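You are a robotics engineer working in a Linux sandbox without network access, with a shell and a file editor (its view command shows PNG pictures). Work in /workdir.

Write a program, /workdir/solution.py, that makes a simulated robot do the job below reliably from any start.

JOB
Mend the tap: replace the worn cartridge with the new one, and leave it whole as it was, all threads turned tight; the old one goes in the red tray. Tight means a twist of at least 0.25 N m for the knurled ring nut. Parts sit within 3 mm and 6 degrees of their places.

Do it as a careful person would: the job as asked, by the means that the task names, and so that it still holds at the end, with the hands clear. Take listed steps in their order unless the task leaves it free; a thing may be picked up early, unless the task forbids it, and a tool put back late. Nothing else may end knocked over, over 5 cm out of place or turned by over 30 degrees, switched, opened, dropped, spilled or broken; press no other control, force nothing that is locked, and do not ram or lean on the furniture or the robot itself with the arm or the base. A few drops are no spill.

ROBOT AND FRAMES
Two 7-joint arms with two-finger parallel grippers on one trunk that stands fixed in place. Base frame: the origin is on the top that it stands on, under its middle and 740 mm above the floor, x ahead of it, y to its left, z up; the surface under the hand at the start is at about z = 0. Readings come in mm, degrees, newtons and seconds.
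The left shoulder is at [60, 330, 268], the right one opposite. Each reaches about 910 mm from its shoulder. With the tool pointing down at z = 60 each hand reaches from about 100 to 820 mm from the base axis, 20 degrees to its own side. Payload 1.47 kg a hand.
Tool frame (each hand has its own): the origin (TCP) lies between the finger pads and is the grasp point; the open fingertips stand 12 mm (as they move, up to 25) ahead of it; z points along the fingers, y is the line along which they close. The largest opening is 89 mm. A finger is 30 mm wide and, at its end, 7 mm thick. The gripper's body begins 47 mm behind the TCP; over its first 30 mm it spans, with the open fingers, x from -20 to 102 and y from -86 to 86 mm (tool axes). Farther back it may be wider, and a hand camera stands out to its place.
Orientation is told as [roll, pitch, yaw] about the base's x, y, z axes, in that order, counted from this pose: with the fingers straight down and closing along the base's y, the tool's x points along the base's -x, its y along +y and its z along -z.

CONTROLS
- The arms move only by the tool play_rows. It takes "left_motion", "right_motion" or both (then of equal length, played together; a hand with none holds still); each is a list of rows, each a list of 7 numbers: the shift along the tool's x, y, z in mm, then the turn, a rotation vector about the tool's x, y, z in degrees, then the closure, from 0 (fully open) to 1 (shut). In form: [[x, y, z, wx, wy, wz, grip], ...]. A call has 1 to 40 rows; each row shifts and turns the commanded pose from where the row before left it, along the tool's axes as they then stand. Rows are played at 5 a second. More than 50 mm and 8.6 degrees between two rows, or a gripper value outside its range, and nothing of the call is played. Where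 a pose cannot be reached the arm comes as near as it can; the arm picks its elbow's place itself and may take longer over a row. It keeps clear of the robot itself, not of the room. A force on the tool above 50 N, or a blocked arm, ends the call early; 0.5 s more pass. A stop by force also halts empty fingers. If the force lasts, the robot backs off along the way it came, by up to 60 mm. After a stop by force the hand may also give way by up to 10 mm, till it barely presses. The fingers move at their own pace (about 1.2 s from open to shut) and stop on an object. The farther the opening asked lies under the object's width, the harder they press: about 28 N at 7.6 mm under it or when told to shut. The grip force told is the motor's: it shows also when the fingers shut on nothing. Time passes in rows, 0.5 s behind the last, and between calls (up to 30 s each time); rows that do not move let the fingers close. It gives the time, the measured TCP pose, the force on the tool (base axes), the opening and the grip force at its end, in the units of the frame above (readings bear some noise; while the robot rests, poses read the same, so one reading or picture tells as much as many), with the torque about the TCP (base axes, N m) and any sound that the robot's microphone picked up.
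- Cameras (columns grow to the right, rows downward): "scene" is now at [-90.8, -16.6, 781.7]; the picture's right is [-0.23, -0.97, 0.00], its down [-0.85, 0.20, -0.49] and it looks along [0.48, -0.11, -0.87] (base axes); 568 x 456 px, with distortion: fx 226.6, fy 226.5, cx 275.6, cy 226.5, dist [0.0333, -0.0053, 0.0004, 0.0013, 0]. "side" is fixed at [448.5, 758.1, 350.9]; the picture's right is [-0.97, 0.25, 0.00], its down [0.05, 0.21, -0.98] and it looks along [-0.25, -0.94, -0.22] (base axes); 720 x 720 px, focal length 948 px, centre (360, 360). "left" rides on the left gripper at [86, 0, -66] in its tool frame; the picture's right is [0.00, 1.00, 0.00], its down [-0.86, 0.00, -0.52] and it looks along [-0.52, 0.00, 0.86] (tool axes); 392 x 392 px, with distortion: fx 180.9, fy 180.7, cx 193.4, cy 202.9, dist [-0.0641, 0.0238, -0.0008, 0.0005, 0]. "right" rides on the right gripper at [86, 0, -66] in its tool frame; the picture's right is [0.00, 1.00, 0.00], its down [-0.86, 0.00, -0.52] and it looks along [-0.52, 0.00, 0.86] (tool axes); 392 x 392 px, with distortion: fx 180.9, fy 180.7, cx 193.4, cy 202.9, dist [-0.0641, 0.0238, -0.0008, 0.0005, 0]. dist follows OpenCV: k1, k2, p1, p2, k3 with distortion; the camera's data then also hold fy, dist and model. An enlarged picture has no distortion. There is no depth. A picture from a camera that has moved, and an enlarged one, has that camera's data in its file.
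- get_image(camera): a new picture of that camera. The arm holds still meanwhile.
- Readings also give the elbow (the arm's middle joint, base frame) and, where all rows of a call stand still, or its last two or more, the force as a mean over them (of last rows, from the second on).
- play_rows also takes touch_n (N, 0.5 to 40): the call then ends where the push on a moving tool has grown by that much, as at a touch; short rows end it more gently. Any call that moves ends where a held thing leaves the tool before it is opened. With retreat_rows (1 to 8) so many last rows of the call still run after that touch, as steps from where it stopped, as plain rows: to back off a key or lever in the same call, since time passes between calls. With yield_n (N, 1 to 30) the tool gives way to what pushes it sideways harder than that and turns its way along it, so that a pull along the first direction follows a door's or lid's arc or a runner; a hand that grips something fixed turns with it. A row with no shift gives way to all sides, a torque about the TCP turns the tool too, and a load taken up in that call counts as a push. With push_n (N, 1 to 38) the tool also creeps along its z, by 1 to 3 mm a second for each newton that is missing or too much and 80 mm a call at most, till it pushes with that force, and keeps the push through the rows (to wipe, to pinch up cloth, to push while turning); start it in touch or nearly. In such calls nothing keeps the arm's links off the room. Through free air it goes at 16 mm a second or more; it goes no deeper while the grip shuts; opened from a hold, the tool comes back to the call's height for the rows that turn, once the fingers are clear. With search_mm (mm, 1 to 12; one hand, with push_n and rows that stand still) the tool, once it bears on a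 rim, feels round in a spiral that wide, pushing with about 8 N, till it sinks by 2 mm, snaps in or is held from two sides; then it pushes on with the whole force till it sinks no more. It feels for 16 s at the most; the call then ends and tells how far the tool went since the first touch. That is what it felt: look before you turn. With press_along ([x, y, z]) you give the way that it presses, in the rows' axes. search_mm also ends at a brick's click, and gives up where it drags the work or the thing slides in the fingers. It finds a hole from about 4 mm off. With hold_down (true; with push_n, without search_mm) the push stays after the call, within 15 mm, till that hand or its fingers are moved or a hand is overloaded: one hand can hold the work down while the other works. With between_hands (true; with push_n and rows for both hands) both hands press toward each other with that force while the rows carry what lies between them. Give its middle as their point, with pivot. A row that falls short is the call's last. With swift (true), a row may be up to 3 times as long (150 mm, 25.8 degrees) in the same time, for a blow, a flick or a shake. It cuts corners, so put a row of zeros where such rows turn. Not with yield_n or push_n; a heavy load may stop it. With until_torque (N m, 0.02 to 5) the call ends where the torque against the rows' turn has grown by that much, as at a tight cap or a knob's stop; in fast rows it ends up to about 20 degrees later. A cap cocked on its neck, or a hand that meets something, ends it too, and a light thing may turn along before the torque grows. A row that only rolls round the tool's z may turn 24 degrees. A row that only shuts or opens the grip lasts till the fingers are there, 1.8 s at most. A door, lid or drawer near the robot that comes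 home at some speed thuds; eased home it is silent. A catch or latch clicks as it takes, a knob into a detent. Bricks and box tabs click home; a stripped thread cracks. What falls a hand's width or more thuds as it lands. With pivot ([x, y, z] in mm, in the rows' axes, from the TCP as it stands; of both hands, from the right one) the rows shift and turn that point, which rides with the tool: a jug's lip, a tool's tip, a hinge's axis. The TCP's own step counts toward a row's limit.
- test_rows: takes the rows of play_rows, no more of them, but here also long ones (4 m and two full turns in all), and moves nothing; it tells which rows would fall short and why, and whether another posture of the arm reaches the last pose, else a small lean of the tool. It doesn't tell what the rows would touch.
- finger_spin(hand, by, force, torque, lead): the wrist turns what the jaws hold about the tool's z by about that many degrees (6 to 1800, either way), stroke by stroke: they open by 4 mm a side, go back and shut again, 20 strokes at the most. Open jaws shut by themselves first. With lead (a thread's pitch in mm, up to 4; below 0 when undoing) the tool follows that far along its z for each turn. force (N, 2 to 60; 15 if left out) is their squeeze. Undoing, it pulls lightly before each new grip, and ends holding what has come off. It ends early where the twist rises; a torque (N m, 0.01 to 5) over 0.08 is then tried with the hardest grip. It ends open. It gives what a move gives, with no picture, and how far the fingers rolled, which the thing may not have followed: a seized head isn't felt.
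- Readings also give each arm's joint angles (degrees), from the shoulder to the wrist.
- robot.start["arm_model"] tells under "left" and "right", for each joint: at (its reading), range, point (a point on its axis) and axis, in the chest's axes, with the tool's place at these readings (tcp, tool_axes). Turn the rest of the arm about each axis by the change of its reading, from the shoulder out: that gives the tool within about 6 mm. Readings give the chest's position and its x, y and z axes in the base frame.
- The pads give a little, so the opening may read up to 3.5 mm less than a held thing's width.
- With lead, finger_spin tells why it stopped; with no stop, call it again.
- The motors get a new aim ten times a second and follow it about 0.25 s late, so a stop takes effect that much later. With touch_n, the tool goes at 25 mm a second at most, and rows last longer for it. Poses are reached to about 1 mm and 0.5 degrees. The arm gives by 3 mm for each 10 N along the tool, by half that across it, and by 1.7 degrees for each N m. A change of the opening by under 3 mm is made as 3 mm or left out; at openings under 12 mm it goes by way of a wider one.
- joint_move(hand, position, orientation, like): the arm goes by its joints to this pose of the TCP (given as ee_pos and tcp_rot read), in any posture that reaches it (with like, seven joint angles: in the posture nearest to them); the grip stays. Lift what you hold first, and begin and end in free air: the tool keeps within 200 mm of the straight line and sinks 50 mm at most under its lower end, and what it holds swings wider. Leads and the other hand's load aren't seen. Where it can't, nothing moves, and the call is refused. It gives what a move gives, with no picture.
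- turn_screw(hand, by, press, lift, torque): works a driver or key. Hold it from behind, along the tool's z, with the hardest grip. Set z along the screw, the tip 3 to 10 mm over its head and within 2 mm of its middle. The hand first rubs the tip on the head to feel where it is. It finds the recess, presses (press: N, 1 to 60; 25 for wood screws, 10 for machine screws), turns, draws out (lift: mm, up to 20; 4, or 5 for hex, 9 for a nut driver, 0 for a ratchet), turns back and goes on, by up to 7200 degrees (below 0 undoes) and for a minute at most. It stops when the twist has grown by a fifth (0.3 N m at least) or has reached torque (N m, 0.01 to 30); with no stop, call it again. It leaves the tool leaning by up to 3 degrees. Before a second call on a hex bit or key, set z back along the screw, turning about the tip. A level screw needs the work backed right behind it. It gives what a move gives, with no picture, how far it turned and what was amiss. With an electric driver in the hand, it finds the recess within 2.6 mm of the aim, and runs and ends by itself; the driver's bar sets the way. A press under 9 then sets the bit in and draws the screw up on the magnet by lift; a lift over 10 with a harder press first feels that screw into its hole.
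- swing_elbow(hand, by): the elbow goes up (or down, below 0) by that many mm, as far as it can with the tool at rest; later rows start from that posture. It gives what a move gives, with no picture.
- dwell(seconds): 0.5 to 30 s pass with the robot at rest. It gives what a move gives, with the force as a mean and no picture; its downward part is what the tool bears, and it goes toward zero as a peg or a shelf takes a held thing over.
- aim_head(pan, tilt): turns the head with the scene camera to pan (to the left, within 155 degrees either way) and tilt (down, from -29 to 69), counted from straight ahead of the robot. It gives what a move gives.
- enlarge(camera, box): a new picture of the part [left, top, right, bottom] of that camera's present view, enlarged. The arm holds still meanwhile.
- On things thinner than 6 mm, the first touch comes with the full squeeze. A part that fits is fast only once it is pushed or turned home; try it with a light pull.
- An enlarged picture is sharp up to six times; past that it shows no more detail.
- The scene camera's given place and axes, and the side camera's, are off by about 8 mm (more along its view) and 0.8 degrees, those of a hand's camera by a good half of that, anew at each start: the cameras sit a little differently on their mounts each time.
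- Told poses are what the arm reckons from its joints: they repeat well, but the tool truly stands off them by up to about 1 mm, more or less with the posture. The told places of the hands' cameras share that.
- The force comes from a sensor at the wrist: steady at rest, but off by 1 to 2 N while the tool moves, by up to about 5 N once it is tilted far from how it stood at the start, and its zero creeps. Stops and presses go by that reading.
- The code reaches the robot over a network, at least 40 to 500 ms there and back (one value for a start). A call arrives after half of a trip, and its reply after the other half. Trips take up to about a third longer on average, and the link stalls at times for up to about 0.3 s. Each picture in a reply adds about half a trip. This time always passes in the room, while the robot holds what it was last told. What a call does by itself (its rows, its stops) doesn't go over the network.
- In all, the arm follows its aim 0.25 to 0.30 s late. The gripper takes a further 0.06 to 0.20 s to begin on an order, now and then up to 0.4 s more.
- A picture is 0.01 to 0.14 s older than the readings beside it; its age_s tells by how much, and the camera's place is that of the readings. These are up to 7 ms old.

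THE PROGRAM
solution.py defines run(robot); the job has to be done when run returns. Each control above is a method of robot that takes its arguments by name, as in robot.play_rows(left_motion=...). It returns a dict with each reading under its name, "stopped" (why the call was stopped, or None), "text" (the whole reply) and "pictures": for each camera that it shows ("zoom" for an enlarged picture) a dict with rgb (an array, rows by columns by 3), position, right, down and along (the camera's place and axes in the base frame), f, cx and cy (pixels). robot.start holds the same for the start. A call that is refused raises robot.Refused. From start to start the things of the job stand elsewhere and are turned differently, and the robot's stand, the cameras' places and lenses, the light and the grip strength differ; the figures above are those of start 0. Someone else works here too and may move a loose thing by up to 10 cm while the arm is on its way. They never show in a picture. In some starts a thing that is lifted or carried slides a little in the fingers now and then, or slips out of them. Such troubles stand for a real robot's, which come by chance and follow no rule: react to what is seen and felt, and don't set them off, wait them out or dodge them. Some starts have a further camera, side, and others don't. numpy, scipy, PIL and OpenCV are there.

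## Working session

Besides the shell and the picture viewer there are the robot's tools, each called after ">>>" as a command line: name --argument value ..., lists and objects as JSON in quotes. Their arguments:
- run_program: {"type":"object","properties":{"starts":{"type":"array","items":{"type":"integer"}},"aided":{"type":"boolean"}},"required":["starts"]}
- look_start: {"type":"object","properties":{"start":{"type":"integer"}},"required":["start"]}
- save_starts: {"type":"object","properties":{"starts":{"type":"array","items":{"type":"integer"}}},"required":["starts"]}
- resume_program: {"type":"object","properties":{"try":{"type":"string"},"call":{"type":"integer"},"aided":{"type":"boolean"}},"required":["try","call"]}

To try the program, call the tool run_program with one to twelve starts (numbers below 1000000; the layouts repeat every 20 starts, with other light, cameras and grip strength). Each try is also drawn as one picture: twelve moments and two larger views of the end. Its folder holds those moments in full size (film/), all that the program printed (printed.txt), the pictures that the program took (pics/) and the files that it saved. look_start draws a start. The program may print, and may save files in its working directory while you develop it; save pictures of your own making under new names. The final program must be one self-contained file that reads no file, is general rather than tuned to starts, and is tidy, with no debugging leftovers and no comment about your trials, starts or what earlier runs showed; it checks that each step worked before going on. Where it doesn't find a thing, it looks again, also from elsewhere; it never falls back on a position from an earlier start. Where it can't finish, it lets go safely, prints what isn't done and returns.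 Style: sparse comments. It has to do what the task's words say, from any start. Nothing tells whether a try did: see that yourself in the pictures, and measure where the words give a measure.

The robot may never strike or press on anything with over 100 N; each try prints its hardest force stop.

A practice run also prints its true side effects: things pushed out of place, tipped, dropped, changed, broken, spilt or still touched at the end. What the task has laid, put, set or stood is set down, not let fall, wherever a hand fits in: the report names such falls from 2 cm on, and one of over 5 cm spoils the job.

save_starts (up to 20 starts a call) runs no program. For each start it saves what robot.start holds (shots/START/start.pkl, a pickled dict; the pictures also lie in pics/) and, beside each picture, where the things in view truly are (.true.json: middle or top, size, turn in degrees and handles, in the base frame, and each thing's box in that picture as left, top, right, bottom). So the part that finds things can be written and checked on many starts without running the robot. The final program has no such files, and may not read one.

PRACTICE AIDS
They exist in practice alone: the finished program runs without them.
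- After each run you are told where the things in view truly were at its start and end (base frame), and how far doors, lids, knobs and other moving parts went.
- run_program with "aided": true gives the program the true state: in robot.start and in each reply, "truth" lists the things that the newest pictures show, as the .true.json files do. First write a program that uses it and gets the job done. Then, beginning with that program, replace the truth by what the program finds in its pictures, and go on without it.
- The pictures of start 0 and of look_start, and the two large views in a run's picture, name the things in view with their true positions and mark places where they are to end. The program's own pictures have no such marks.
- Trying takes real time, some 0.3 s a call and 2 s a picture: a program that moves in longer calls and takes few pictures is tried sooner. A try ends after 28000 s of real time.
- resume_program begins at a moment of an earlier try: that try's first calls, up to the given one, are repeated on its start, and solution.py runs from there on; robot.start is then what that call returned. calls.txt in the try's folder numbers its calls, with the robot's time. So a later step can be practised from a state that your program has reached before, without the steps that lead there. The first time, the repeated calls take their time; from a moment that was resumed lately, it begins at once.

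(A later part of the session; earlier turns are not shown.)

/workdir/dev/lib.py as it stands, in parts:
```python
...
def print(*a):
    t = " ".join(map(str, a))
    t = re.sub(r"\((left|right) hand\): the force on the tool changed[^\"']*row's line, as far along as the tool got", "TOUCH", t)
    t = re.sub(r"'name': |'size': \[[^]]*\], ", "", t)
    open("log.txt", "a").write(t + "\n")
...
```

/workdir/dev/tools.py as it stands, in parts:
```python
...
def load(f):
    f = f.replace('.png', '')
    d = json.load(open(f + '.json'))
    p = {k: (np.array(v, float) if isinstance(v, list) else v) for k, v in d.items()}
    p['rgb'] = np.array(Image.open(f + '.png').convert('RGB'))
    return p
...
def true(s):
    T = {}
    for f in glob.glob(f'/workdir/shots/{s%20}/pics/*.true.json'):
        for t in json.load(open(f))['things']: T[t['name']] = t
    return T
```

```bash
cd /workdir; cat dev/a2.py; cat dev/tools.py; cat show.py; cat mont.py
```

```text
def az(p): return math.degrees(math.atan2(p[1] - 330, p[0] - 60))
def run(robot):
    T = truth(robot.start)
    tap = np.array(T["chrome dome"]["centre"]); tap[2] = 0
    L, R = Hand(robot, "left"), Hand(robot, "right")
    W = World(); up = lambda z: np.array([0, 0, z], float)
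    R.go([R.p[0], R.p[1], 330]); R.go([470, min(R.p[1], -60), 330], rot(-15)); R.go([470, max(tap[1] - 510, -420), 330], rot(-40), grip=1); R.show("R park"); print(R.q, R.r["right_elbow"])
    L.go([L.p[0], L.p[1], 330])
    y = L.q[6] + 180 + az(L.pos); st = {"yaw": y + wrap(L.rpy[2] - y)}; print("yaw0", st, L.q)
    def elbow():
        e = np.array(L.r["left_elbow"][:2]) - [60, 330]; off = e @ unit(az(L.pos) + 90)
        if abs(off) > 70:
            L.take(robot.swing_elbow(hand="left", by=150)); e = np.array(L.r["left_elbow"][:2]) - [60, 330]
            print("  elbow", round(off), "->", round(e @ unit(az(L.pos) + 90)), L.q, L.pos - L.p)
    def look(tag, P=None, half=45):
        r = robot.get_image(camera="left"); T.update(truth(r)); pic = r["pictures"]["left"]
        rec = {"tag": tag, "pic": pic, "pos": L.pos, "rpy": L.rpy, "w": L.width}
        if P is not None:
            z = zoom(robot, "left", pic, P, half); rec["zoom"] = z["pictures"]["zoom"]; T.update(truth(z))
        rec["T"] = dict(T); log.append(rec)
    log = []
    def turn_to(p, yaw, **kw):
        p0, y0 = L.p.copy(), st["yaw"]; n = int(abs(yaw - y0) // 150) + 1
        for k in range(1, n + 1):
            r = L.go(p0 + (np.asarray(p) - p0) * k / n, rot(y0 + (yaw - y0) * k / n), **kw)
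            if r["stopped"] or "reach" in r["text"] or "leant" in r["text"]: L.show("!!travel"); print(L.q)
            if r["stopped"]: lost(st.get("held", "mixer lever"))
        st["yaw"] = yaw; elbow()
    def travel(p, yaw, load=0, skip=(), **kw):
        pts = hull(max(L.width, 88.8 * (1 - kw.get("grip", L.grip))))
        if load: pts = np.vstack([pts, block([-25, 25], [-25, 25], [-load])])
        for z in np.arange(max(L.p[2], p[2]), 341, 15):
            if all(W.room([*(L.p[:2] + (np.asarray(p[:2]) - L.p[:2]) * t), z], rot(st["yaw"] + (yaw - st["yaw"]) * t), pts, skip) > 15 for t in np.linspace(0, 1, 15)): break
        if z > L.p[2] + 1:
            if L.go([*L.p[:2], z])["stopped"]: lost(st["held"])
        turn_to([*p[:2], z], yaw, **kw)
        if z > p[2] + 1:
            if L.go(p)["stopped"]: lost(st["held"])
        if np.linalg.norm(L.pos - p) > 2.5: L.show("!!short"); raise RuntimeError("short")
    def yaws(p, opts=None):
        mid = 180 + az(p)
        return [y for y in (opts if opts is not None else range(-90, 330, 10)) if abs(y - mid) < 140]
    def axis(name):
        t = T[name]; c = np.array(t["centre"][:2]); off = {"mixer lever": 33.5, "new cartridge": 1.5, "worn cartridge": 1.5}.get(name, 0)
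        return np.array([*(c - off * unit(t["yaw"] - 90)), 0])
    def rel(name):
        t = T[name]; a = axis(name); a[2] = t["foot_top_z"][0]
        return f"{name}: in hand {L.R.T @ (a - L.pos)} yaw {wrap(t['yaw'] + 90 - L.rpy[2]):.0f} tilt {t['tilt']}"
    def settap(top): W.solids["tap"] = [("box", tap[:2], 0, (57, 86), 16), ("post", tap[:2], 26, top), ("box", tap[:2] - [65, 0], 0, (60, 12), 171 if top > 165 else 82)]
    settap(171)
    l = T["leaflet"]; W.solids["leaflet"] = [("sheet", np.array(l["centre"][:2]), l["yaw"] + 90, (97, 210), 266)]
    turn_to([300, 100, 330], 20); look("survey1"); robot.aim_head(pan=10, tilt=62)
    turn_to([230, -20, 330], 0); look("survey2")
    mid = 180 + az(tap); front = max(0, mid - 125)
    def settray(): t = T["red tray"]; W.solids["tray"] = [("box", np.array(t["centre"][:2]), t["yaw"], (65, 50), 25), ("post", np.array(t["centre"][:2]), 30, 84)]
    settray()
    W.solids["new cartridge"] = [("post", axis("new cartridge")[:2], 17, 78)]
    for yaw, dz in ((mid - 120, 290), (mid - 120, 205), (mid, 205), (mid + 120, 205), (mid + 60, 290)):
        if True:
            travel(tap + up(dz), yaw); look("cal", tap + up(171), 25)
    def bear(sign, most, far, name):
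        z0, f0 = L.pos[2], zero.copy(); peak = 0
        for k in range(30):
            f = L.force - f0
            L.go(L.p + [0.1 * f[0], 0.1 * f[1], sign * 1.8], hold=2)
            f = L.force - f0; peak = max(peak, abs(f[2]))
            if "heard" in L.r["text"] or abs(f[2]) > most or abs(L.pos[2] - z0) > far: break
        L.show(f"{name} k={k} peak={peak:.1f} moved={L.pos[2] - z0:.1f}")
        return "heard" in L.r["text"]
    def relax(): L.go(L.pos.copy())
    def spot(name, opening, z, opts):
        pts = hull(opening); best = None
        foot = block([-22, 22], [-22, 22], [-z]) if name != "mixer lever" else block([21, -21, -55, -88], [-18, 18], [-z])
        for x in range(130, int(tap[0]) + 300, 20):
            for y in range(int(tap[1]) - 360, int(tap[1]) + 200, 20):
                p = np.array([x, y, z], float)
                if np.hypot(x - 60, y - 330) < 240: continue
                for yw in yaws(p, opts):
                    g = min(W.room(p, rot(yw), pts), W.room(p, rot(yw), foot) - 15)
                    c = np.linalg.norm(p - tap) + 10 * max(0, 35 - g) + 0.2 * abs(yw - 180 - az(p))
                    if best is None or c < best[0]: best = (c, p, yw, g)
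        print(name, "spot", best[1:]); return best[1] * [1, 1, 0], best[2]
    def lost(name):
        if L.r["stopped"] or L.width < 15:
            L.show("!!LOST " + name); robot.dwell(seconds=2); look("lost"); T.update(truth(robot.get_image(camera="scene"))); print("!!", T[name]); raise RuntimeError("lost")
    def put(name, p, yaw, z, opening, r, h):
        st["held"] = name; look("held " + name, L.pos + up(-10), 45); print(rel(name))
        travel(p + up(z + 14), yaw, load=z); look("held " + name, L.pos + up(-10), 45); print(rel(name), L.width)
        L.go(p + up(z - 10), step=1.5, touch_n=3); print("  down at", L.pos[2], "expected", z)
        L.jaw(opening); L.go(p + up(z + 60), step=20); look("put " + name, p + up(h / 2), 50); print("  ", T[name])
        W.solids[name] = [("post", p[:2], r, h)] + ([("box", p[:2] + 50 * unit(yaw), yaw, (40, 11), 27)] if name == "mixer lever" else [])
    def fetch(name, z, opening, want, opts=None):
        st["held"] = name; W.solids.pop(name); p = axis(name)
        for k in range(3):
            if name == "mixer lever": y0 = T[name]["yaw"] + 90; opts = [y0 - 180, y0 + 180, y0 + 540]
            yw = max(yaws(p, opts), key=lambda y: min(W.room(p + up(z), rot(y), hull(opening)), 25) - 0.02 * abs(y - 180 - az(p)))
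            print(name, "yaw", yw, "room", round(W.room(p + up(z), rot(yw), hull(opening))))
            travel(p + up(z + 60), yw, grip=1 - opening / 88.8); look("fetch " + name, p + up(20), 55)
            q = axis(name)
            if np.linalg.norm(q - p) < 2.5: break
            print("!!MOVED", name, p, q); p = q
        L.go(q + up(z), step=15, touch_n=6)
        if L.r["stopped"]: L.show("!!touch")
        look("at " + name); 
        if np.linalg.norm(axis(name) - q) > 2.5: print("!!MOVED late", name, q, axis(name))
        L.jaw(0, 2); look("gripped " + name, L.pos + up(-10), 45); print(rel(name), L.width, L.gf)
        L.go(q + up(z + 30)); lost(name)
    try:
        for name, z, opening, top, r, h, zt in (("mixer lever", 167, 62, 160, 21, 27, 23), ("chrome dome", 131, 70, 160, 26, 33, 26)):
            st["held"] = name; travel(tap + up(215), 180, grip=1 - opening / 88.8); look("before " + name, tap + up(z), 45)
            L.go(tap + up(z), step=15, touch_n=6); zero = L.force.copy(); L.jaw(0, 2); L.show("grip " + name); look("seated " + name, L.pos + up(-10), 45)
            bear(1, 40, 8, "pull " + name)
            L.go(tap + up(z + (30 if z > 150 else 65)), step=10); lost(name); settap(top)
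            p, yw = spot(name, opening, zt, range(0, 330, 30))
            put(name, p, yw, zt, opening, r, h)
        name = "knurled ring nut"
        st["held"] = name
        travel(tap + up(200), mid - 80, grip=1 - 62 / 88.8); look("before nut", tap + up(125), 45); L.go(tap + up(132), step=15, touch_n=6)
        z = 132.0
        for k in range(12):
            turn_to(tap + up(z), mid - 80, turn=23); zero = L.force.copy(); L.jaw(0, 1); f1 = L.force - zero
            z += 160 / 360 * 1.5
            L.go(tap + up(z - 0.33), rot(mid)); t1 = L.torque.copy(); L.go(tap + up(z), rot(mid + 80)); st["yaw"] = mid + 80; f2 = L.force - zero
            z0 = L.pos[2]; L.go(tap + up(z + 2.5), hold=2); f3 = L.force - zero; rise = L.pos[2] - z0
            T.update(truth(robot.get_image(camera="left"))) if k in (0, 5, 6, 7, 8) else None
            print("undo", k, f1, t1, f2, f3, round(rise, 1), L.width, T[name]["yaw"], T[name]["foot_top_z"], "heard" in L.r["text"])
            if rise > 1.5 and f3[2] > -2.2: break
            L.go(tap + up(z)); L.jaw(56, 0)
        L.go(tap + up(192), step=10); lost(name)
        p, yw = spot(name, 64, 24, range(0, 330, 30)); put(name, p, yw, 24, 64, 22, 18)
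        name = "worn cartridge"
        st["held"] = name; travel(tap + up(200), front, grip=1 - 40 / 88.8); look("before old", tap + up(130), 45); L.go(tap + up(149), step=15, touch_n=6); zero = L.force.copy(); L.jaw(0, 2); look("seated old", L.pos + up(-25), 50)
        bear(1, 40, 8, "pull old"); L.go(tap + up(200), step=6); lost(name); settap(118)
        t = T["red tray"]; p = np.array([*t["centre"][:2], 0]); W.solids["tray"].pop()
        yw = max(yaws(p), key=lambda y: min(W.room(p + up(71), rot(y), hull(40)), 25) - 0.02 * abs(y - 180 - az(p)))
        travel(p + up(120), yw, load=67); look("tray"); q = np.array([*T["red tray"]["centre"][:2], 0])
        if np.linalg.norm(q - p) > 2.5: print("!!MOVED tray", p, q)
        W.solids["tray"] = []; put(name, q, yw, 71, 40, 17, 82); settray()
        name = "new cartridge"
        p = axis(name); yw = 0
        yw = 180 + az(p); q = p + [*(86 * unit(yw)), 0]; travel(q + up(150 if W.room(q + up(150), rot(yw), hull(40)) > 20 else 300), yw); look("over new", p + up(40), 30)
        fetch(name, 67, 40, T[name]["yaw"] + 90)
        rel_lug = wrap(T[name]["yaw"] + 90 - st["yaw"]); yw = mid + float(np.clip(wrap(-rel_lug - mid), -165, 165))
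        travel(tap + up(200), yw, load=67); look("held new", L.pos + up(-25), 50); print(rel(name), L.width)
        zero = L.force.copy(); L.go(tap + up(165), step=3, touch_n=4); L.show("touch new")
        bear(-1, 22, 60, "push new"); relax(); L.jaw(40); settap(160)
        travel(tap + up(200), front); look("new in", tap + up(130), 45); print(T[name])
        name = "knurled ring nut"
        fetch(name, 24, 64, 0); travel(tap + up(190), mid + 80, load=24); look("held nut", L.pos + up(-10), 45); print(rel(name), L.width)
        zero = L.force.copy(); L.go(tap + up(128), step=3, touch_n=3); L.show("touch nut")
        z = L.pos[2]; hits = 0
        for k in range(14):
            if k: turn_to(tap + up(z), mid + 80, turn=23); zero = L.force.copy(); L.jaw(0, 1)
            z0 = L.pos[2]
            for y in (mid, mid - 80):
                L.go(tap + up(z - 1.5 - (mid + 80 - y) / 240), rot(y), until_torque=0.25, turn=6)
                if L.r["stopped"]: break
            st["yaw"] = mid + wrap(L.rpy[2] - mid); z += L.pos[2] - z0 if k == 0 else -(mid + 80 - st["yaw"]) / 240
            stop = L.r["stopped"]
            print("do up", k, L.force - zero, L.torque, L.pos, round(st["yaw"] - mid), L.width, stop, "heard" in L.r["text"])
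            if stop:
                for j in range(4):
                    st["yaw"] -= 1; L.go(None, rot(st["yaw"]), hold=2); print("   snug", L.torque, round(wrap(L.rpy[2] - mid), 1))
                    if L.torque[2] > 0.38: break
            L.go(tap + up(L.pos[2]), rot(L.rpy[2])); L.jaw(56, 0)
            if stop and j < 3: break
        L.go(tap + up(200)); look("nut on", tap + up(125), 45); print(T[name])
        for name, z, zt, opening, tip in (("chrome dome", 131, 26, 70, 26), ("mixer lever", 167, 23, 62, 12)):
            fetch(name, zt, opening, 0)
            yw = mid + wrap(-wrap(T[name]["yaw"] + 90 - st["yaw"]) - mid) if name != "chrome dome" else 180
            travel(tap + up(z + (65 if z < 150 else 30)), yw, load=zt); look("held " + name, L.pos + up(-10), 45); print(rel(name), L.width)
            zero = L.force.copy(); L.go(tap + up(z - 5), step=3, touch_n=3); L.show("touch " + name)
            ok = bear(-1, 14, 6, "push " + name); relax(); L.jaw(opening)
            top = 138 if z < 150 else 171
            L.go(tap + up(top + 36)); L.jaw(tip); zero = L.force.copy(); L.go(tap + up(top + 15), step=2, touch_n=3); L.show("tips")
            bear(-1, 40 if not ok else 10, 6, "press " + name); L.go(tap + up(215)); L.jaw(opening); look("on " + name, tap + up(top), 45); print(T[name])
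        L.go(tap + up(300))
    except Exception as e:
        import traceback; print("!!EXC", traceback.format_exc()[-600:])
    finally:
        pickle.dump(log, open("log.pkl", "wb"))
import json, glob, os, pickle, sys
import numpy as np, cv2
from PIL import Image
sys.path.insert(0, '/workdir/dev')
from lib import project
def load(f):
    f = f.replace('.png', '')
    d = json.load(open(f + '.json'))
    p = {k: (np.array(v, float) if isinstance(v, list) else v) for k, v in d.items()}
    p['rgb'] = np.array(Image.open(f + '.png').convert('RGB'))
    return p
def ortho(pic, x0, x1, y0, y1, z=0, res=2.0):
    X, Y = np.meshgrid(np.arange(x1, x0, -res), np.arange(y1, y0, -res), indexing='ij')
    uv = project(pic, np.stack([X, Y, np.full_like(X, z)], -1)).astype(np.float32)
    return cv2.remap(pic['rgb'], uv[..., 0], uv[..., 1], cv2.INTER_LINEAR)
def true(s):
    T = {}
    for f in glob.glob(f'/workdir/shots/{s%20}/pics/*.true.json'):
        for t in json.load(open(f))['things']: T[t['name']] = t
    return T
import sys,glob
from PIL import Image, ImageDraw
# usage: show.py size cols files...
sz,cols=int(sys.argv[1]),int(sys.argv[2]); fs=sys.argv[3:]
cols=min(cols,len(fs))
W=Image.new('RGB',(sz*cols,sz*((len(fs)+cols-1)//cols))); d=ImageDraw.Draw(W)
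for k,f in enumerate(fs):
    im=Image.open(f).convert('RGB'); s=sz/max(im.size)
    W.paste(im.resize((int(im.width*s),int(im.height*s)),Image.LANCZOS),(sz*(k%cols),sz*(k//cols)))
    d.text((sz*(k%cols)+3,sz*(k//cols)+3),f.replace('runs/','').replace('pics/','').replace('.png',''),fill=(255,255,0))
W.save('/tmp/a.png')
import sys
from PIL import Image, ImageDraw
def mont(files, out, cols=3, scale=1.0):
    ims=[Image.open(f).convert('RGB') for f in files]
    if scale!=1: ims=[i.resize((int(i.width*scale),int(i.height*scale)),Image.LANCZOS) for i in ims]
    w=max(i.width for i in ims); h=max(i.height for i in ims)
    rows=(len(ims)+cols-1)//cols
    W=Image.new('RGB',(w*cols,h*rows))
    d=ImageDraw.Draw(W)
    for k,i in enumerate(ims):
        W.paste(i,(w*(k%cols),h*(k//cols)))
        d.text((w*(k%cols)+3,h*(k//cols)+3),files[k].replace('runs/','').replace('pics/','').replace('.png',''),fill=(255,255,0))
    W.save(out)
if __name__=='__main__':
    mont(sys.argv[4:],sys.argv[1],int(sys.argv[2]),float(sys.argv[3]))
```

```bash
cd /workdir; ls runs/013_start2 runs/013_start2/pics | head -100; python3 -c "
import pickle
L=pickle.load(open('runs/013_start2/log.pkl','rb'))
for i,r in enumerate(L): print(i,r['tag'],r['pos'],r['rpy'],r['w'],'zoom' in r)
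print(L[2]['pic'].keys(), L[2]['zoom'].keys())
print({k:v for k,v in L[2]['zoom'].items() if k!='rgb'})
print({k:v for k,v in L[2]['pic'].items() if k!='rgb'})
"; cat runs/015_start3/log.txt | cut -c1-300
```

```text
runs/013_start2:
calls.txt
film
film.png
log.pkl
pics
printed.txt
solution.py

runs/013_start2/pics:
000_left.json
000_left.png
000_right.json
000_right.png
000_scene.json
000_scene.png
000_side.json
000_side.png
014_left.json
014_left.png
018_left.json
018_left.png
021_left.json
021_left.png
022_zoom.json
022_zoom.png
025_left.json
025_left.png
026_zoom.json
026_zoom.png
028_left.json
028_left.png
029_zoom.json
029_zoom.png
032_left.json
032_left.png
033_zoom.json
033_zoom.png
037_left.json
037_left.png
038_zoom.json
038_zoom.png
042_left.json
042_left.png
043_zoom.json
043_zoom.png
046_left.json
046_left.png
047_zoom.json
047_zoom.png
052_left.json
052_left.png
053_zoom.json
053_zoom.png
058_left.json
058_left.png
059_zoom.json
059_zoom.png
064_left.json
064_left.png
065_zoom.json
065_zoom.png
070_left.json
070_left.png
071_zoom.json
071_zoom.png
075_left.json
075_left.png
076_zoom.json
076_zoom.png
082_left.json
082_left.png
083_zoom.json
083_zoom.png
088_left.json
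088_left.png
089_zoom.json
089_zoom.png
094_left.json
094_left.png
095_zoom.json
095_zoom.png
099_left.json
099_left.png
100_zoom.json
100_zoom.png
107_left.json
107_left.png
108_zoom.json
108_zoom.png
113_left.json
113_left.png
114_zoom.json
114_zoom.png
119_left.json
119_left.png
120_zoom.json
120_zoom.png
123_left.json
123_left.png
0 survey1 [229.4  99.7 330.4] [0. 0. 0.] 88.8 False
1 survey2 [299.3 -60.9 329.7] [-0.1  0.1 -0.1] 88.8 False
2 cal [170.3 199.9 225.1] [-0.1  0.2 -0.1] 88.8 True
3 cal [170.2 199.8 224.9] [-0.1 -0.2 89.8] 88.8 True
4 cal [170.  199.6 224.8] [  -0.2   -0.3 -179.8] 88.8 True
5 cal [170.3 199.9 225.1] [  0.    0.1 -90. ] 88.8 True
6 cal [170.6 200.4 269.8] [ 1.000e-01 -2.000e-01  1.349e+02] 88.8 True
7 before mixer lever [170.4 199.9 215.1] [-0.1  0.3  0. ] 61.9 True
8 seated mixer lever [170.1 200.2 166.9] [0.1 0.3 0. ] 41.5 True
9 held mixer lever [170.2 200.2 197.3] [0.1 0.3 0. ] 41.5 True
10 held mixer lever [230.3 438.9  37. ] [ 0.1 -0.1 59.9] 41.5 True
11 put mixer lever [229.9 439.4  83.6] [ 0.  -0.1 59.9] 62.4 True
12 before chrome dome [170.1 199.7 215.4] [0.  0.  0.1] 70.3 True
13 seated chrome dome [169.6 200.2 131.8] [0.2 0.  0.1] 50.4 True
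14 held chrome dome [170.1 200.2 196.1] [-0.1  0.   0. ] 50.4 True
15 held chrome dome [331.1 -60.8  40.8] [-0.2  0.1 90.1] 50.4 True
16 put chrome dome [329.8 -59.3  85.5] [-0.2  0.  90.1] 70.1 True
17 before nut [170.2 200.7 200.3] [ 0.1  0.  90.1] 61.9 True
18 held knurled ring nut [170.1 200.7 192.3] [ -1.3  -0.3 -98.6] 43.7 True
19 held knurled ring nut [149.4  59.5  38.7] [ 0.1  0.1 90. ] 43.7 True
20 put knurled ring nut [149.1  60.1  84.4] [ 0.   0.2 90. ] 64.3 True
21 before old [170.  199.4 199.3] [ 0.   0.1 -0.3] 40.3 True
22 seated old [169.8 200.1 148.4] [ 0.2  0.  -0.2] 22.1 True
23 tray [ 173.2 -155.6  120.2] [ 0.   0.  -0.1] 22.1 False
24 held worn cartridge [ 173.2 -155.6  120.2] [ 0.   0.  -0.1] 22.1 True
25 held worn cartridge [ 173.3 -155.7   85.8] [ 0.   0.  -0.2] 22.1 True
26 put worn cartridge [ 172.9 -154.1  131.5] [ 0.1  0.  -0.2] 39.6 True
27 over new [285.9 -12.3 149.9] [-0.1  0.1  0.3] 39.6 True
28 fetch new cartridge [199.5 -13.2 127.5] [ 1.0e-01  2.0e-01 -1.8e+02] 39.6 True
29 at new cartridge [199.4 -12.9  66.6] [ 1.0e-01  2.0e-01 -1.8e+02] 39.6 False
30 gripped new cartridge [199.4 -12.8  66.8] [ 1.0e-01  2.0e-01 -1.8e+02] 22.1 True
31 held new [168.7 200.5 198.9] [-0.3  0.1  2.8] 21.6 True
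32 new in [169.2 200.3 200.2] [ 0.1 -0.1  0.2] 40.3 True
33 fetch knurled ring nut [149.8  59.9  83.6] [ 0.  -0.4 90.3] 64.3 True
34 at knurled ring nut [150.1  60.1  23.8] [ 0.  -0.3 90.3] 64.3 False
35 gripped knurled ring nut [150.2  59.7  24.1] [ 0.  -0.3 90.3] 43.7 True
36 held nut [169.4 200.  190. ] [ 0.  -0.2 90.3] 43.7 True
37 nut on [169.6 200.1 199.4] [-0.1 -0.1 79.8] 65.3 True
38 fetch chrome dome [329.7 -60.4  86.1] [-0.1  0.1 29.9] 70.3 True
39 at chrome dome [330.  -60.8  25.7] [ 0.   0.1 29.9] 70.3 False
40 gripped chrome dome [330.1 -60.6  25.8] [-0.1  0.1 29.9] 50.4 True
41 held chrome dome [169.7 199.7 196.3] [0.1 0.  0. ] 50.4 True
42 on chrome dome [169.7 200.1 215.2] [-0.2 -0.1  0.1] 70.3 True
43 fetch mixer lever [231.4 441.3  82.2] [-0.3  0.3 60. ] 62.4 True
44 at mixer lever [231.6 440.7  22.6] [-0.3  0.3 60. ] 62.4 False
45 gripped mixer lever [231.3 441.7  24. ] [ 0.   0.1 60.2] 41.5 True
46 held mixer lever [170.4 200.3 197.5] [-0.2  0.  -0.9] 41.5 True
47 on mixer lever [169.5 200.3 215. ] [-0.1  0.  -0.9] 62.4 True
dict_keys(['position', 'right', 'down', 'along', 'f', 'cx', 'cy', 'fy', 'dist', 'model', 'age_s', 'rgb']) dict_keys(['position', 'right', 'down', 'along', 'f', 'cx', 'cy', 'age_s', 'rgb'])
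{'position': array([ 84.7, 200.2, 290.2]), 'right': array([ 0.0037,  1.    , -0.0028]), 'down': array([ 0.858 , -0.0016,  0.5136]), 'along': array([ 0.5136, -0.0042, -0.858 ]), 'f': 1135.3, 'cx': 195.3, 'cy': 106.5, 'age_s': 0.055}
{'position': array([ 84.7, 200.1, 290.6]), 'right': array([ 0.0037,  1.    , -0.0025]), 'down': array([ 0.858 , -0.0018,  0.5136]), 'along': array([ 0.5136, -0.004 , -0.858 ]), 'f': 180.9, 'cx': 193.4, 'cy': 202.9, 'fy': 180.7, 'dist': array([-0.0641,  0.0238, -0.0008,  0.0005,  0.    ]), 'model': 'radial', 'age_s': 0.026}
R park: t=7.1 pos=[ 471.  -358.4  330.2] rpy=[  0.1   0.  -39.8] cz=330.0 F=[-0.1  0.1 -0.1] T=[-0.01 -0.02  0.  ] w=0.0 gf=22.4  
[  19.1  -14.   -20.2  113.9   -4.8   79.3 -139.9] [43.9, -354.8, 564.0]
yaw0 {'yaw': np.float64(7.105427357601002e-15)} [  61.7  -69.1  -23.5  140.9  -22.7  105.2 -133.4]
  elbow -83 -> -41 [ 49.5 -57.    7.2 160.2   6.1  76.7  -6.7] [ 0.1 -0.2  0.1]
  elbow -189 -> -49 [ 47.6 -57.3   8.7 160.3   7.4  76.8 112.1] [ 0.1 -0.4  0. ]
grip mixer lever: t=62.2 pos=[169.9 149.9 167.4] rpy=[  0.    0.  179.9] cz=167.0 F=[-0.2  0.2  0.2] T=[-0.04 -0.01  0.  ] w=41.8 gf=27.3  
pull mixer lever k=2 peak=7.7 moved=4.6: t=68.5 pos=[170.4 149.3 172. ] rpy=[ -0.1  -0.1 179.9] cz=172.4 F=[-2.8  1.4 -1.1] T=[0.01 0.02 0.01] w=41.8 gf=27.6  ['heard: pop']
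mixer lever spot (array([310., 190.,  23.]), 270, 26.047876448150134)
mixer lever: in hand [ 0.1 -0.1 23.2] yaw -180 tilt 0
mixer lever: in hand [ 0.8 -0.6 23.6] yaw -180 tilt 0 41.8
  down at 24.2 expected 23
   {'mixer lever', 'centre': [310.0, 157.0, 14.0], 'yaw': 0.0, 'tilt': 0, 'foot_top_z': [0.0, 27.0]}
grip chrome dome: t=103.2 pos=[169.6 149.7 131.2] rpy=[   0.1    0.  -179.9] cz=131.0 F=[-0.2 -0.3  0.4] T=[ 0.06 -0.01  0.01] w=50.4 gf=27.7  
pull chrome dome k=3 peak=11.6 moved=7.0: t=111.2 pos=[170.1 148.8 138.2] rpy=[   0.2    0.  -179.9] cz=138.2 F=[ 0.1  0.  -0.1] T=[0.   0.02 0.  ] w=50.4 gf=27.8  ['heard: pop']
chrome dome spot (array([390., -10.,  26.]), 180, 34.994746698720945)
chrome dome: in hand [ 0.3 -0.1 26.4] yaw 180 tilt 0
chrome dome: in hand [ 0.1  0.2 25.9] yaw 180 tilt 0 50.4
  down at 26.2 expected 26
   {'chrome dome', 'centre': [390.0, -11.0, 17.0], 'yaw': -90.0, 'tilt': 0, 'foot_top_z': [0.0, 33.0]}
  elbow 101 -> 76 [ 75.3 -58.1 -14.3 163.2 -12.6  74.6 -67.5] [0.1 0.7 0.1]
undo 0 [ 1.5 -4.9  0.2] [-0.12  0.    0.04] [-4.  -4.9  1.1] [-1.9 -9.4 -6.1] 0.1 45.4 71.0 [109.0, 127.0] False
undo 1 [ 5.8 -1.1  0.4] [ 0.19 -0.07  0.  ] [-3.  -7.   0.1] [-3.2 -5.4  0.1] 0.2 43.6 71.0 [109.0, 127.0] False
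undo 2 [ 0.6 -1.3  0.1] [-0.03 -0.09 -0.02] [-4.8 -1.9  2.4] [-2.2 -6.5 -5.5] 0.0 44.6 71.0 [109.0, 127.0] False
undo 3 [ 2.2 -4.8 -0.3] [ 0.06  0.   -0.03] [-1.6 -2.3  0. ] [ 0.7 -5.  -3.9] 0.3 44.6 71.0 [109.0, 127.0] False
undo 4 [ 2.2 -5.6 -0.1] [ 0.05 -0.06 -0.04] [-4.1 -0.5  3.2] [-2.3 -6.1 -5. ] -0.9 43.6 71.0 [109.0, 127.0] False
undo 5 [ 1.6 -3.4 -0.2] [-0.06 -0.05 -0.05] [-3.4 -2.8  0.5] [-2.5 -2.6 -2.4] -0.3 44.6 151.0 [112.0, 130.0] False
undo 6 [-1.3 -2.4  0. ] [ 0.2  -0.01 -0.05] [ 0.4 -0.7 -0.2] [ 0.1 -0.6 -1.1] 1.8 44.6 -49.0 [114.0, 132.0] False
knurled ring nut spot (array([130., -70.,  24.]), 150, 27.968629314549176)
knurled ring nut: in hand [-0.08 -0.35 20.1 ] yaw -160 tilt 0
!!short: t=274.0 pos=[128.4 -68.7  33.1] rpy=[ -0.1   0.1 149.8] cz=38.0 F=[-0.1 -0.6 -0.8] T=[ 0.09 -0.01  0.  ] w=44.6 gf=26.9  
!!EXC in run
    p, yw = spot(name, 64, 24, range(0, 330, 30)); put(name, p, yw, 24, 64, 22, 18)
                                                   ~~~^^^^^^^^^^^^^^^^^^^^^^^^^^^^^
  File "solution.py", line 198, in put
    travel(p + up(z + 14), yaw, load=z); look("held " + name, L.pos + up(-10), 45); print(rel(name), L.width)
    ~~~~~~^^^^^^^^^^^^^^^^^^^^^^^^^^^^^
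  File "solution.py", line 149, in travel
    if np.linalg.norm(L.pos - p) > 2.5: L.show("!!short"); raise RuntimeError("short")
                                                           ^^^^^^^^^^^^^^^^^^^^^^^^^^^
RuntimeError: short
```

View /workdir/start0/pics/000_scene.png

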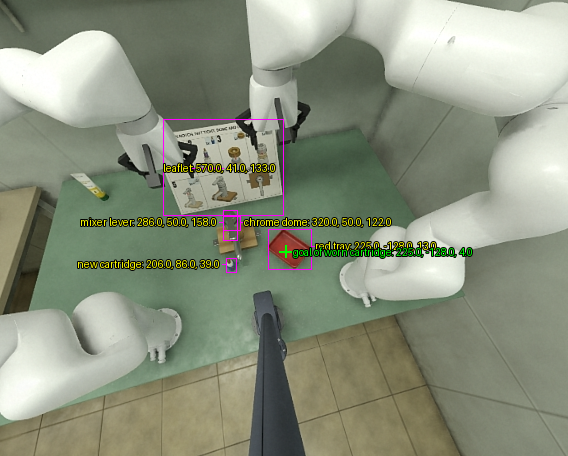

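```bash
cd /workdir; cat > lm.py <<'E'
import sys,pickle,re
from PIL import Image, ImageDraw
# lm.py size cols key regex runs...
sz,cols,key,rx=int(sys.argv[1]),int(sys.argv[2]),sys.argv[3],sys.argv[4]
ims=[]
for run in sys.argv[5:]:
    L=pickle.load(open(run+'/log.pkl','rb'))
    for i,r in enumerate(L):
        if re.search(rx,f"{i}:{r['tag']}"):
            for k in key.split(','):
                if k in r: ims.append((f"{run[5:]} {i} {r['tag']}",r[k]['rgb']))
cols=min(cols,len(ims))
W=Image.new('RGB',(sz*cols,sz*((len(ims)+cols-1)//cols))); d=ImageDraw.Draw(W)
for k,(t,a) in enumerate(ims):
    im=Image.fromarray(a); s=sz/max(im.size)
    W.paste(im.resize((int(im.width*s),int(im.height*s)),Image.LANCZOS),(sz*(k%cols),sz*(k//cols)))
    d.text((sz*(k%cols)+3,sz*(k//cols)+3),t,fill=(255,255,0))
W.save('/tmp/a.png'); print(len(ims))
E
python3 lm.py 260 7 zoom . runs/013_start2; cp /tmp/a.png /tmp/b.png; python3 lm.py 390 4 pic '^(0|1|2|6|11|16|23|27|28|33|38|43):' runs/013_start2
```

```text
41
12
```

View /tmp/b.png

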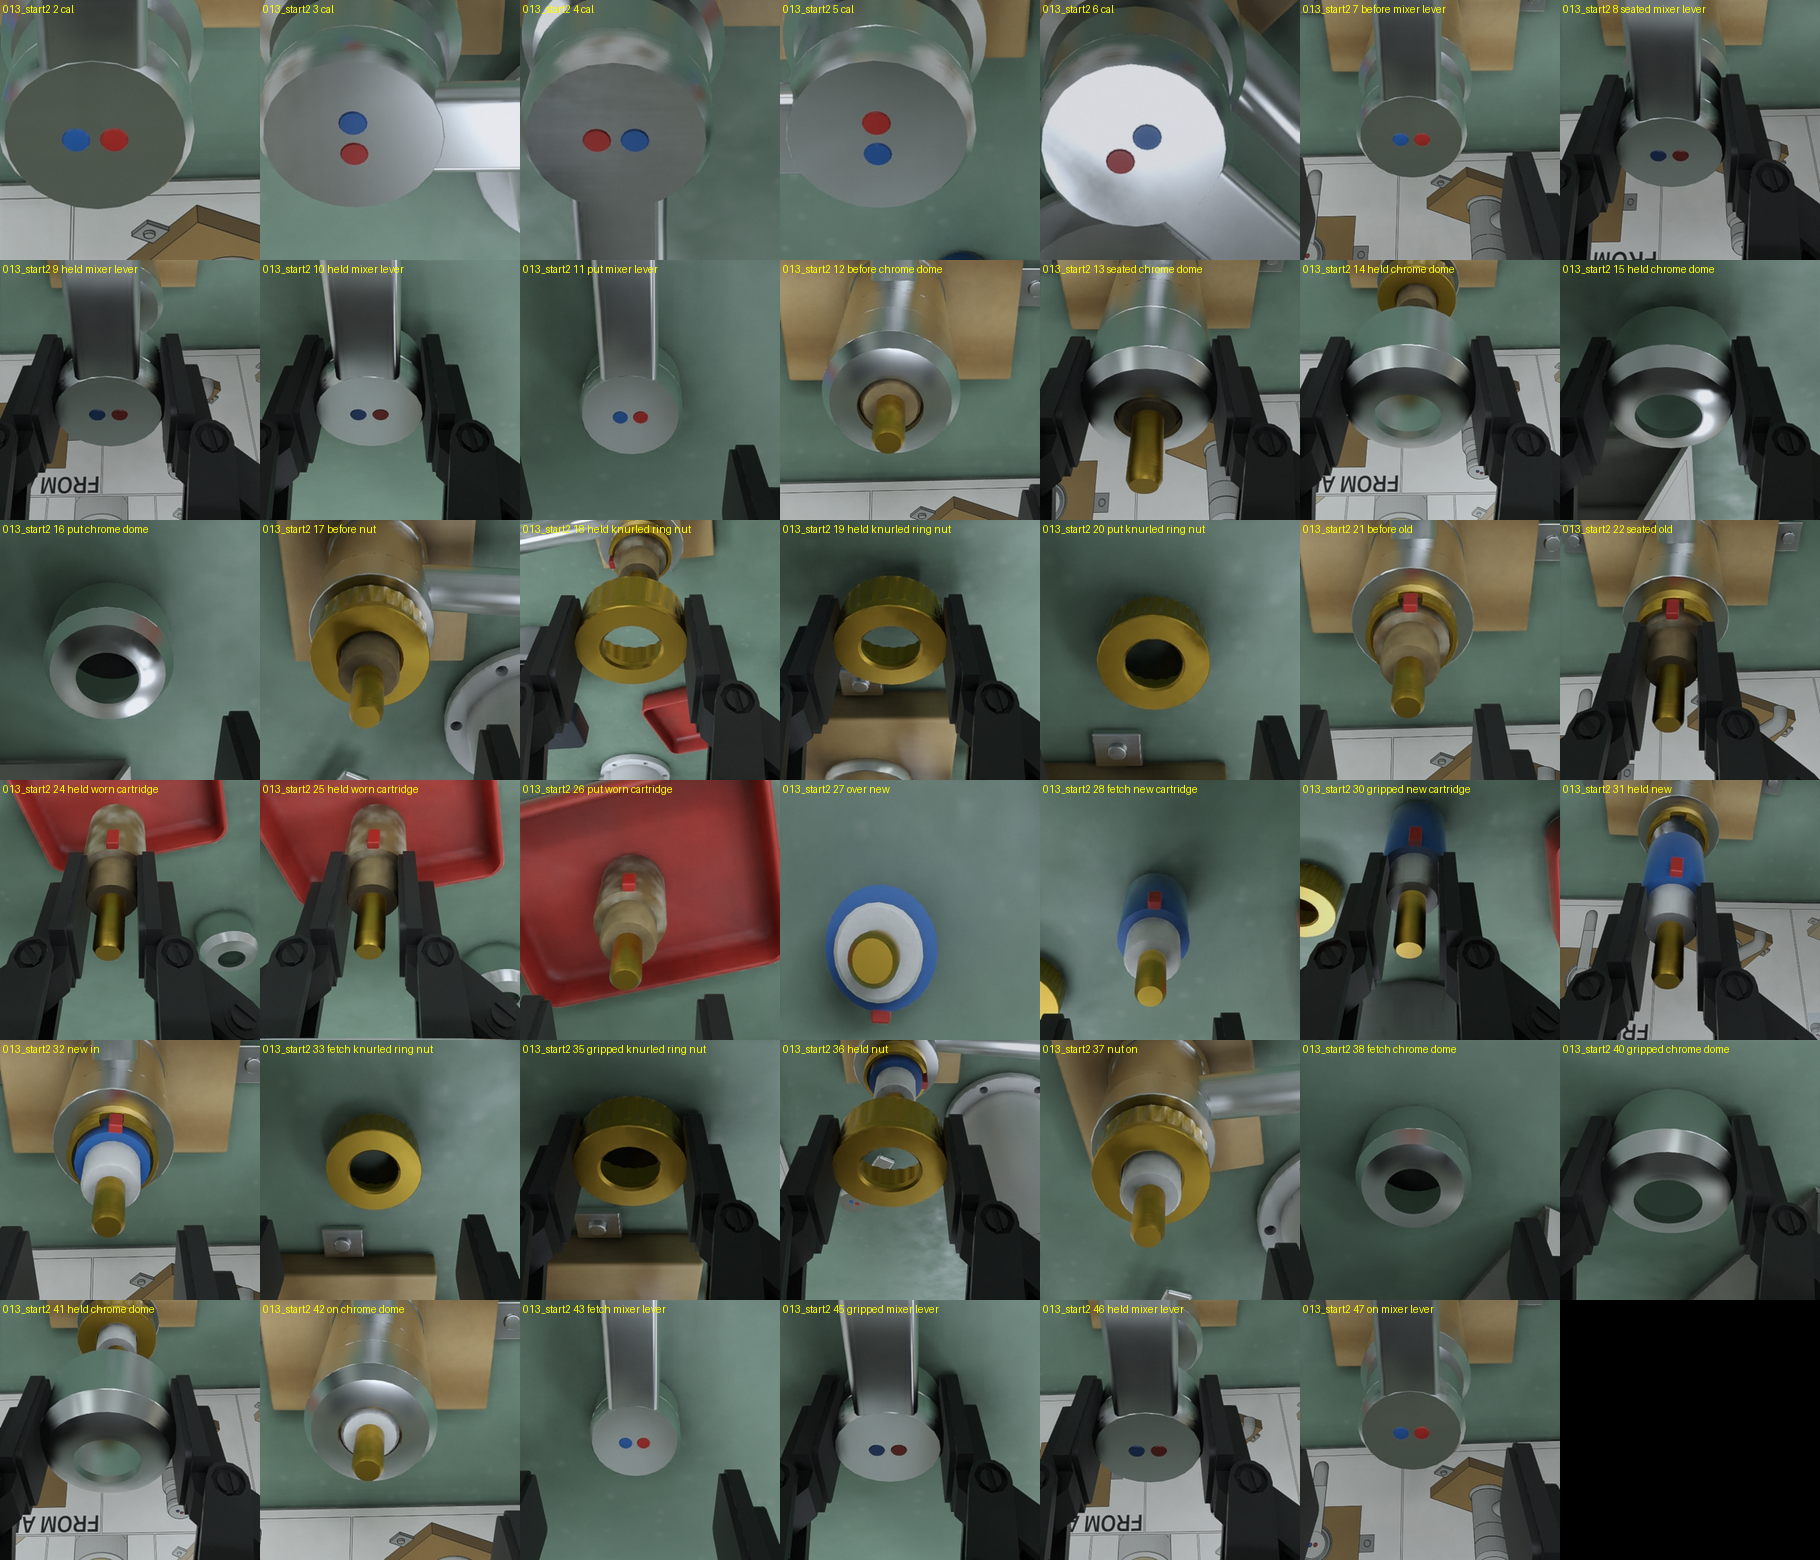

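View /tmp/a.png

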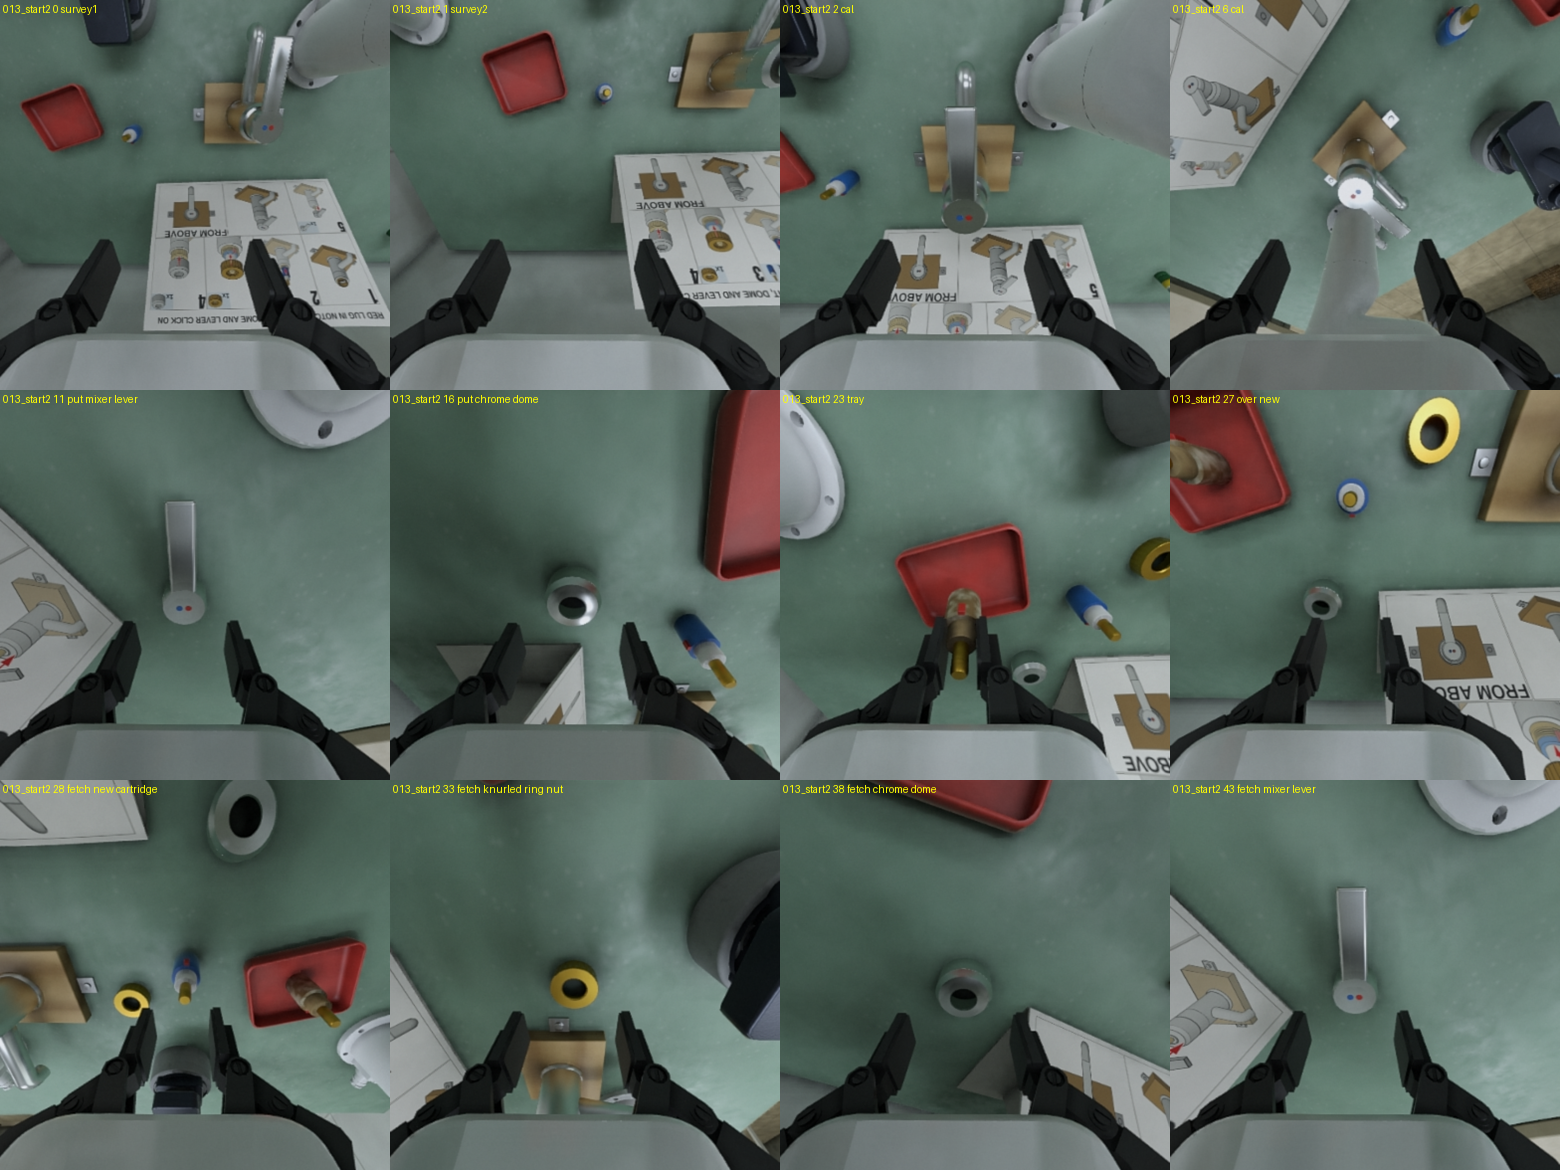

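```bash
cd /workdir; python3 -c "
import sys; sys.path.insert(0,'dev')
from tools import *
for s in range(20):
    T=true(s); g=lambda n:(T[n]['centre'][:2],T[n]['yaw']) if n in T else None
    t=T['chrome dome']['centre']
    print(s,t[:2],round(np.hypot(t[0]-60,t[1]-330)),'new',g('new cartridge'),'tray',g('red tray'),'leaf',g('leaflet'))
"; grep -h -i "!!" runs/014_start7/log.txt | cut -c1-250; cat runs/015_start8/log.txt | tail -8 | cut -c1-400
```

```text
0 [320.0, 50.0] 382 new ([206.0, 86.0], -69.0) tray ([225.0, -128.0], 38.0) leaf ([570.0, 41.0], -90.0)
1 [220.0, 150.0] 241 new ([393.0, 35.0], 47.0) tray ([271.0, -191.0], -107.0) leaf ([462.0, 320.0], -106.0)
2 [170.0, 200.0] 170 new ([202.0, -14.0], 87.0) tray None leaf ([413.0, 230.0], -89.0)
3 [170.0, 150.0] 211 new ([249.0, 61.0], -167.0) tray ([257.0, -53.0], -102.0) leaf ([445.0, 312.0], -70.0)
4 [320.0, 50.0] 382 new ([249.0, 113.0], 60.0) tray ([386.0, -154.0], -135.0) leaf ([631.0, 95.0], -100.0)
5 [170.0, 150.0] 211 new ([218.0, 40.0], -81.0) tray ([188.0, -78.0], -126.0) leaf ([435.0, 241.0], -76.0)
6 [220.0, 150.0] 241 new ([293.0, -21.0], -7.0) tray ([277.0, -179.0], -69.0) leaf ([492.0, 273.0], -74.0)
7 [170.0, 150.0] 211 new ([267.0, 181.0], -100.0) tray None leaf ([504.0, 131.0], -88.0)
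8 [270.0, 250.0] 225 new ([165.0, 116.0], -72.0) tray ([357.0, 55.0], -83.0) leaf ([511.0, 395.0], -87.0)
9 [320.0, 150.0] 316 new ([257.0, 39.0], -165.0) tray ([264.0, -150.0], -85.0) leaf ([561.0, 299.0], -107.0)
10 [220.0, 200.0] 206 new ([319.0, 210.0], 103.0) tray ([165.0, -12.0], -103.0) leaf ([512.0, 223.0], -85.0)
11 [270.0, 100.0] 311 new ([353.0, 4.0], -16.0) tray ([339.0, -123.0], 143.0) leaf ([536.0, 139.0], -90.0)
12 [170.0, 100.0] 255 new ([191.0, -41.0], 149.0) tray ([142.0, -165.0], -109.0) leaf ([386.0, 137.0], -72.0)
13 [270.0, 100.0] 311 new ([346.0, -12.0], -111.0) tray ([188.0, -111.0], -136.0) leaf ([495.0, 218.0], -86.0)
14 [220.0, 150.0] 241 new ([231.0, 4.0], 93.0) tray ([129.0, -37.0], -2.0) leaf ([487.0, 345.0], -111.0)
15 [170.0, 150.0] 211 new ([111.0, -1.0], 177.0) tray None leaf ([423.0, 204.0], -78.0)
16 [220.0, 150.0] 241 new ([344.0, 221.0], 32.0) tray ([271.0, -38.0], 109.0) leaf ([504.0, 164.0], -97.0)
17 [170.0, 150.0] 211 new ([256.0, -1.0], -72.0) tray None leaf ([426.0, 158.0], -82.0)
18 [170.0, 150.0] 211 new ([285.0, 145.0], 39.0) tray ([151.0, -81.0], 59.0) leaf ([467.0, 330.0], -78.0)
19 [270.0, 100.0] 311 new ([358.0, -27.0], 163.0) tray ([241.0, -130.0], -61.0) leaf ([561.0, 158.0], -88.0)
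!!travel: t=218.8 pos=[170.5 151.5 151.5] rpy=[ -0.5   0.6 -20. ] cz=207.0 F=[ 0.   0.4 -0.9] T=[-0.05 -0.01  0.  ] w=43.5 gf=27.4  ["left hand out of reach, approached as far as the arm can: row 1 (row 1: the arm would meet the robot's body; short b
!!short: t=219.9 pos=[171.2 150.8 128.5] rpy=[  0.    0.2 -20. ] cz=38.0 F=[ 1.7  6.3 19.1] T=[ 0.16 -0.02  0.04] w=43.5 gf=26.9  ["left hand out of reach, approached as far as the arm can: row 2 (row 2: the arm would meet the robot's body; short by 
!!travel: t=226.8 pos=[154.4 140.  137. ] rpy=[  2.4   0.7 -10.1] cz=137.0 F=[0.9 8.4 0.4] T=[ 0.02 -0.04  0.12] w=69.5 gf=4.1  ['left hand out of reach, approached as far as the arm can: row 3 (row 3: joint 2, 7 at its end (1 is at the shoulder); sh
!!short: t=226.8 pos=[154.4 140.  137. ] rpy=[  2.4   0.7 -10.1] cz=137.0 F=[0.9 8.4 0.4] T=[ 0.02 -0.04  0.12] w=69.5 gf=4.1  ['left hand out of reach, approached as far as the arm can: row 3 (row 3: joint 2, 7 at its end (1 is at the shoulder); sho
!!LOST worn cartridge: t=247.4 pos=[160.5 149.4 161.3] rpy=[ 3.7  1.  -9.6] cz=161.3 F=[ 0.6 14.9  5.5] T=[ 0.32 -0.1   0.06] w=20.3 gf=27.6  ['stops so far: 1, the hardest at 90 N', 'stopped in row 1 (left hand): the held thing left the tool; the co
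!!travel: t=250.0 pos=[129.7  58.7 278.2] rpy=[ 2.   0.4 -7.4] cz=326.3 F=[0.2 0.6 0.2] T=[-0.08  0.02 -0.01] w=0.0 gf=22.7  ["left hand out of reach, approached as far as the arm can: row 3 (row 3: the arm would meet the robot's body; short by 9.0 m
!!short: t=251.3 pos=[131.5  63.3 187.3] rpy=[ 2.   0.9 -7.8] cz=120.0 F=[ 0.2 -0.2  0. ] T=[0.02 0.01 0.  ] w=0.0 gf=22.0  ['left hand out of reach, approached as far as the arm can: row 3 (row 3: joint 2, 7 at its end (1 is at the shoulder); short 
!!short: t=254.1 pos=[132.5  64.2 184.2] rpy=[ 2.   0.9 -7.8] cz=85.0 F=[0.  0.2 0.1] T=[-0.03 -0.01 -0.01] w=0.0 gf=23.0  ['left hand out of reach, approached as far as the arm can: row 1 (row 1: joint 2, 7 at its end (1 is at the shoulder); short b
!!EXC ^^^
  File "solution.py", line 137, in turn_to
    if r["stopped"]: lost(st.get("held", "mixer lever"))
                     ~~~~^^^^^^^^^^^^^^^^^^^^^^^^^^^^^^^
  File "solution.py", line 195, in lost
    L.show("!!LOST " + name); robot.dwell(seconds=2); look("lost"); T.update(truth(robot.get_image(camera="scene"))); print("!!", T[name]); raise RuntimeError("lost")
                                                                                                                                            ^^^^^^^^^^^^^^^^^^^^^^^^^^
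RuntimeError: lost
```

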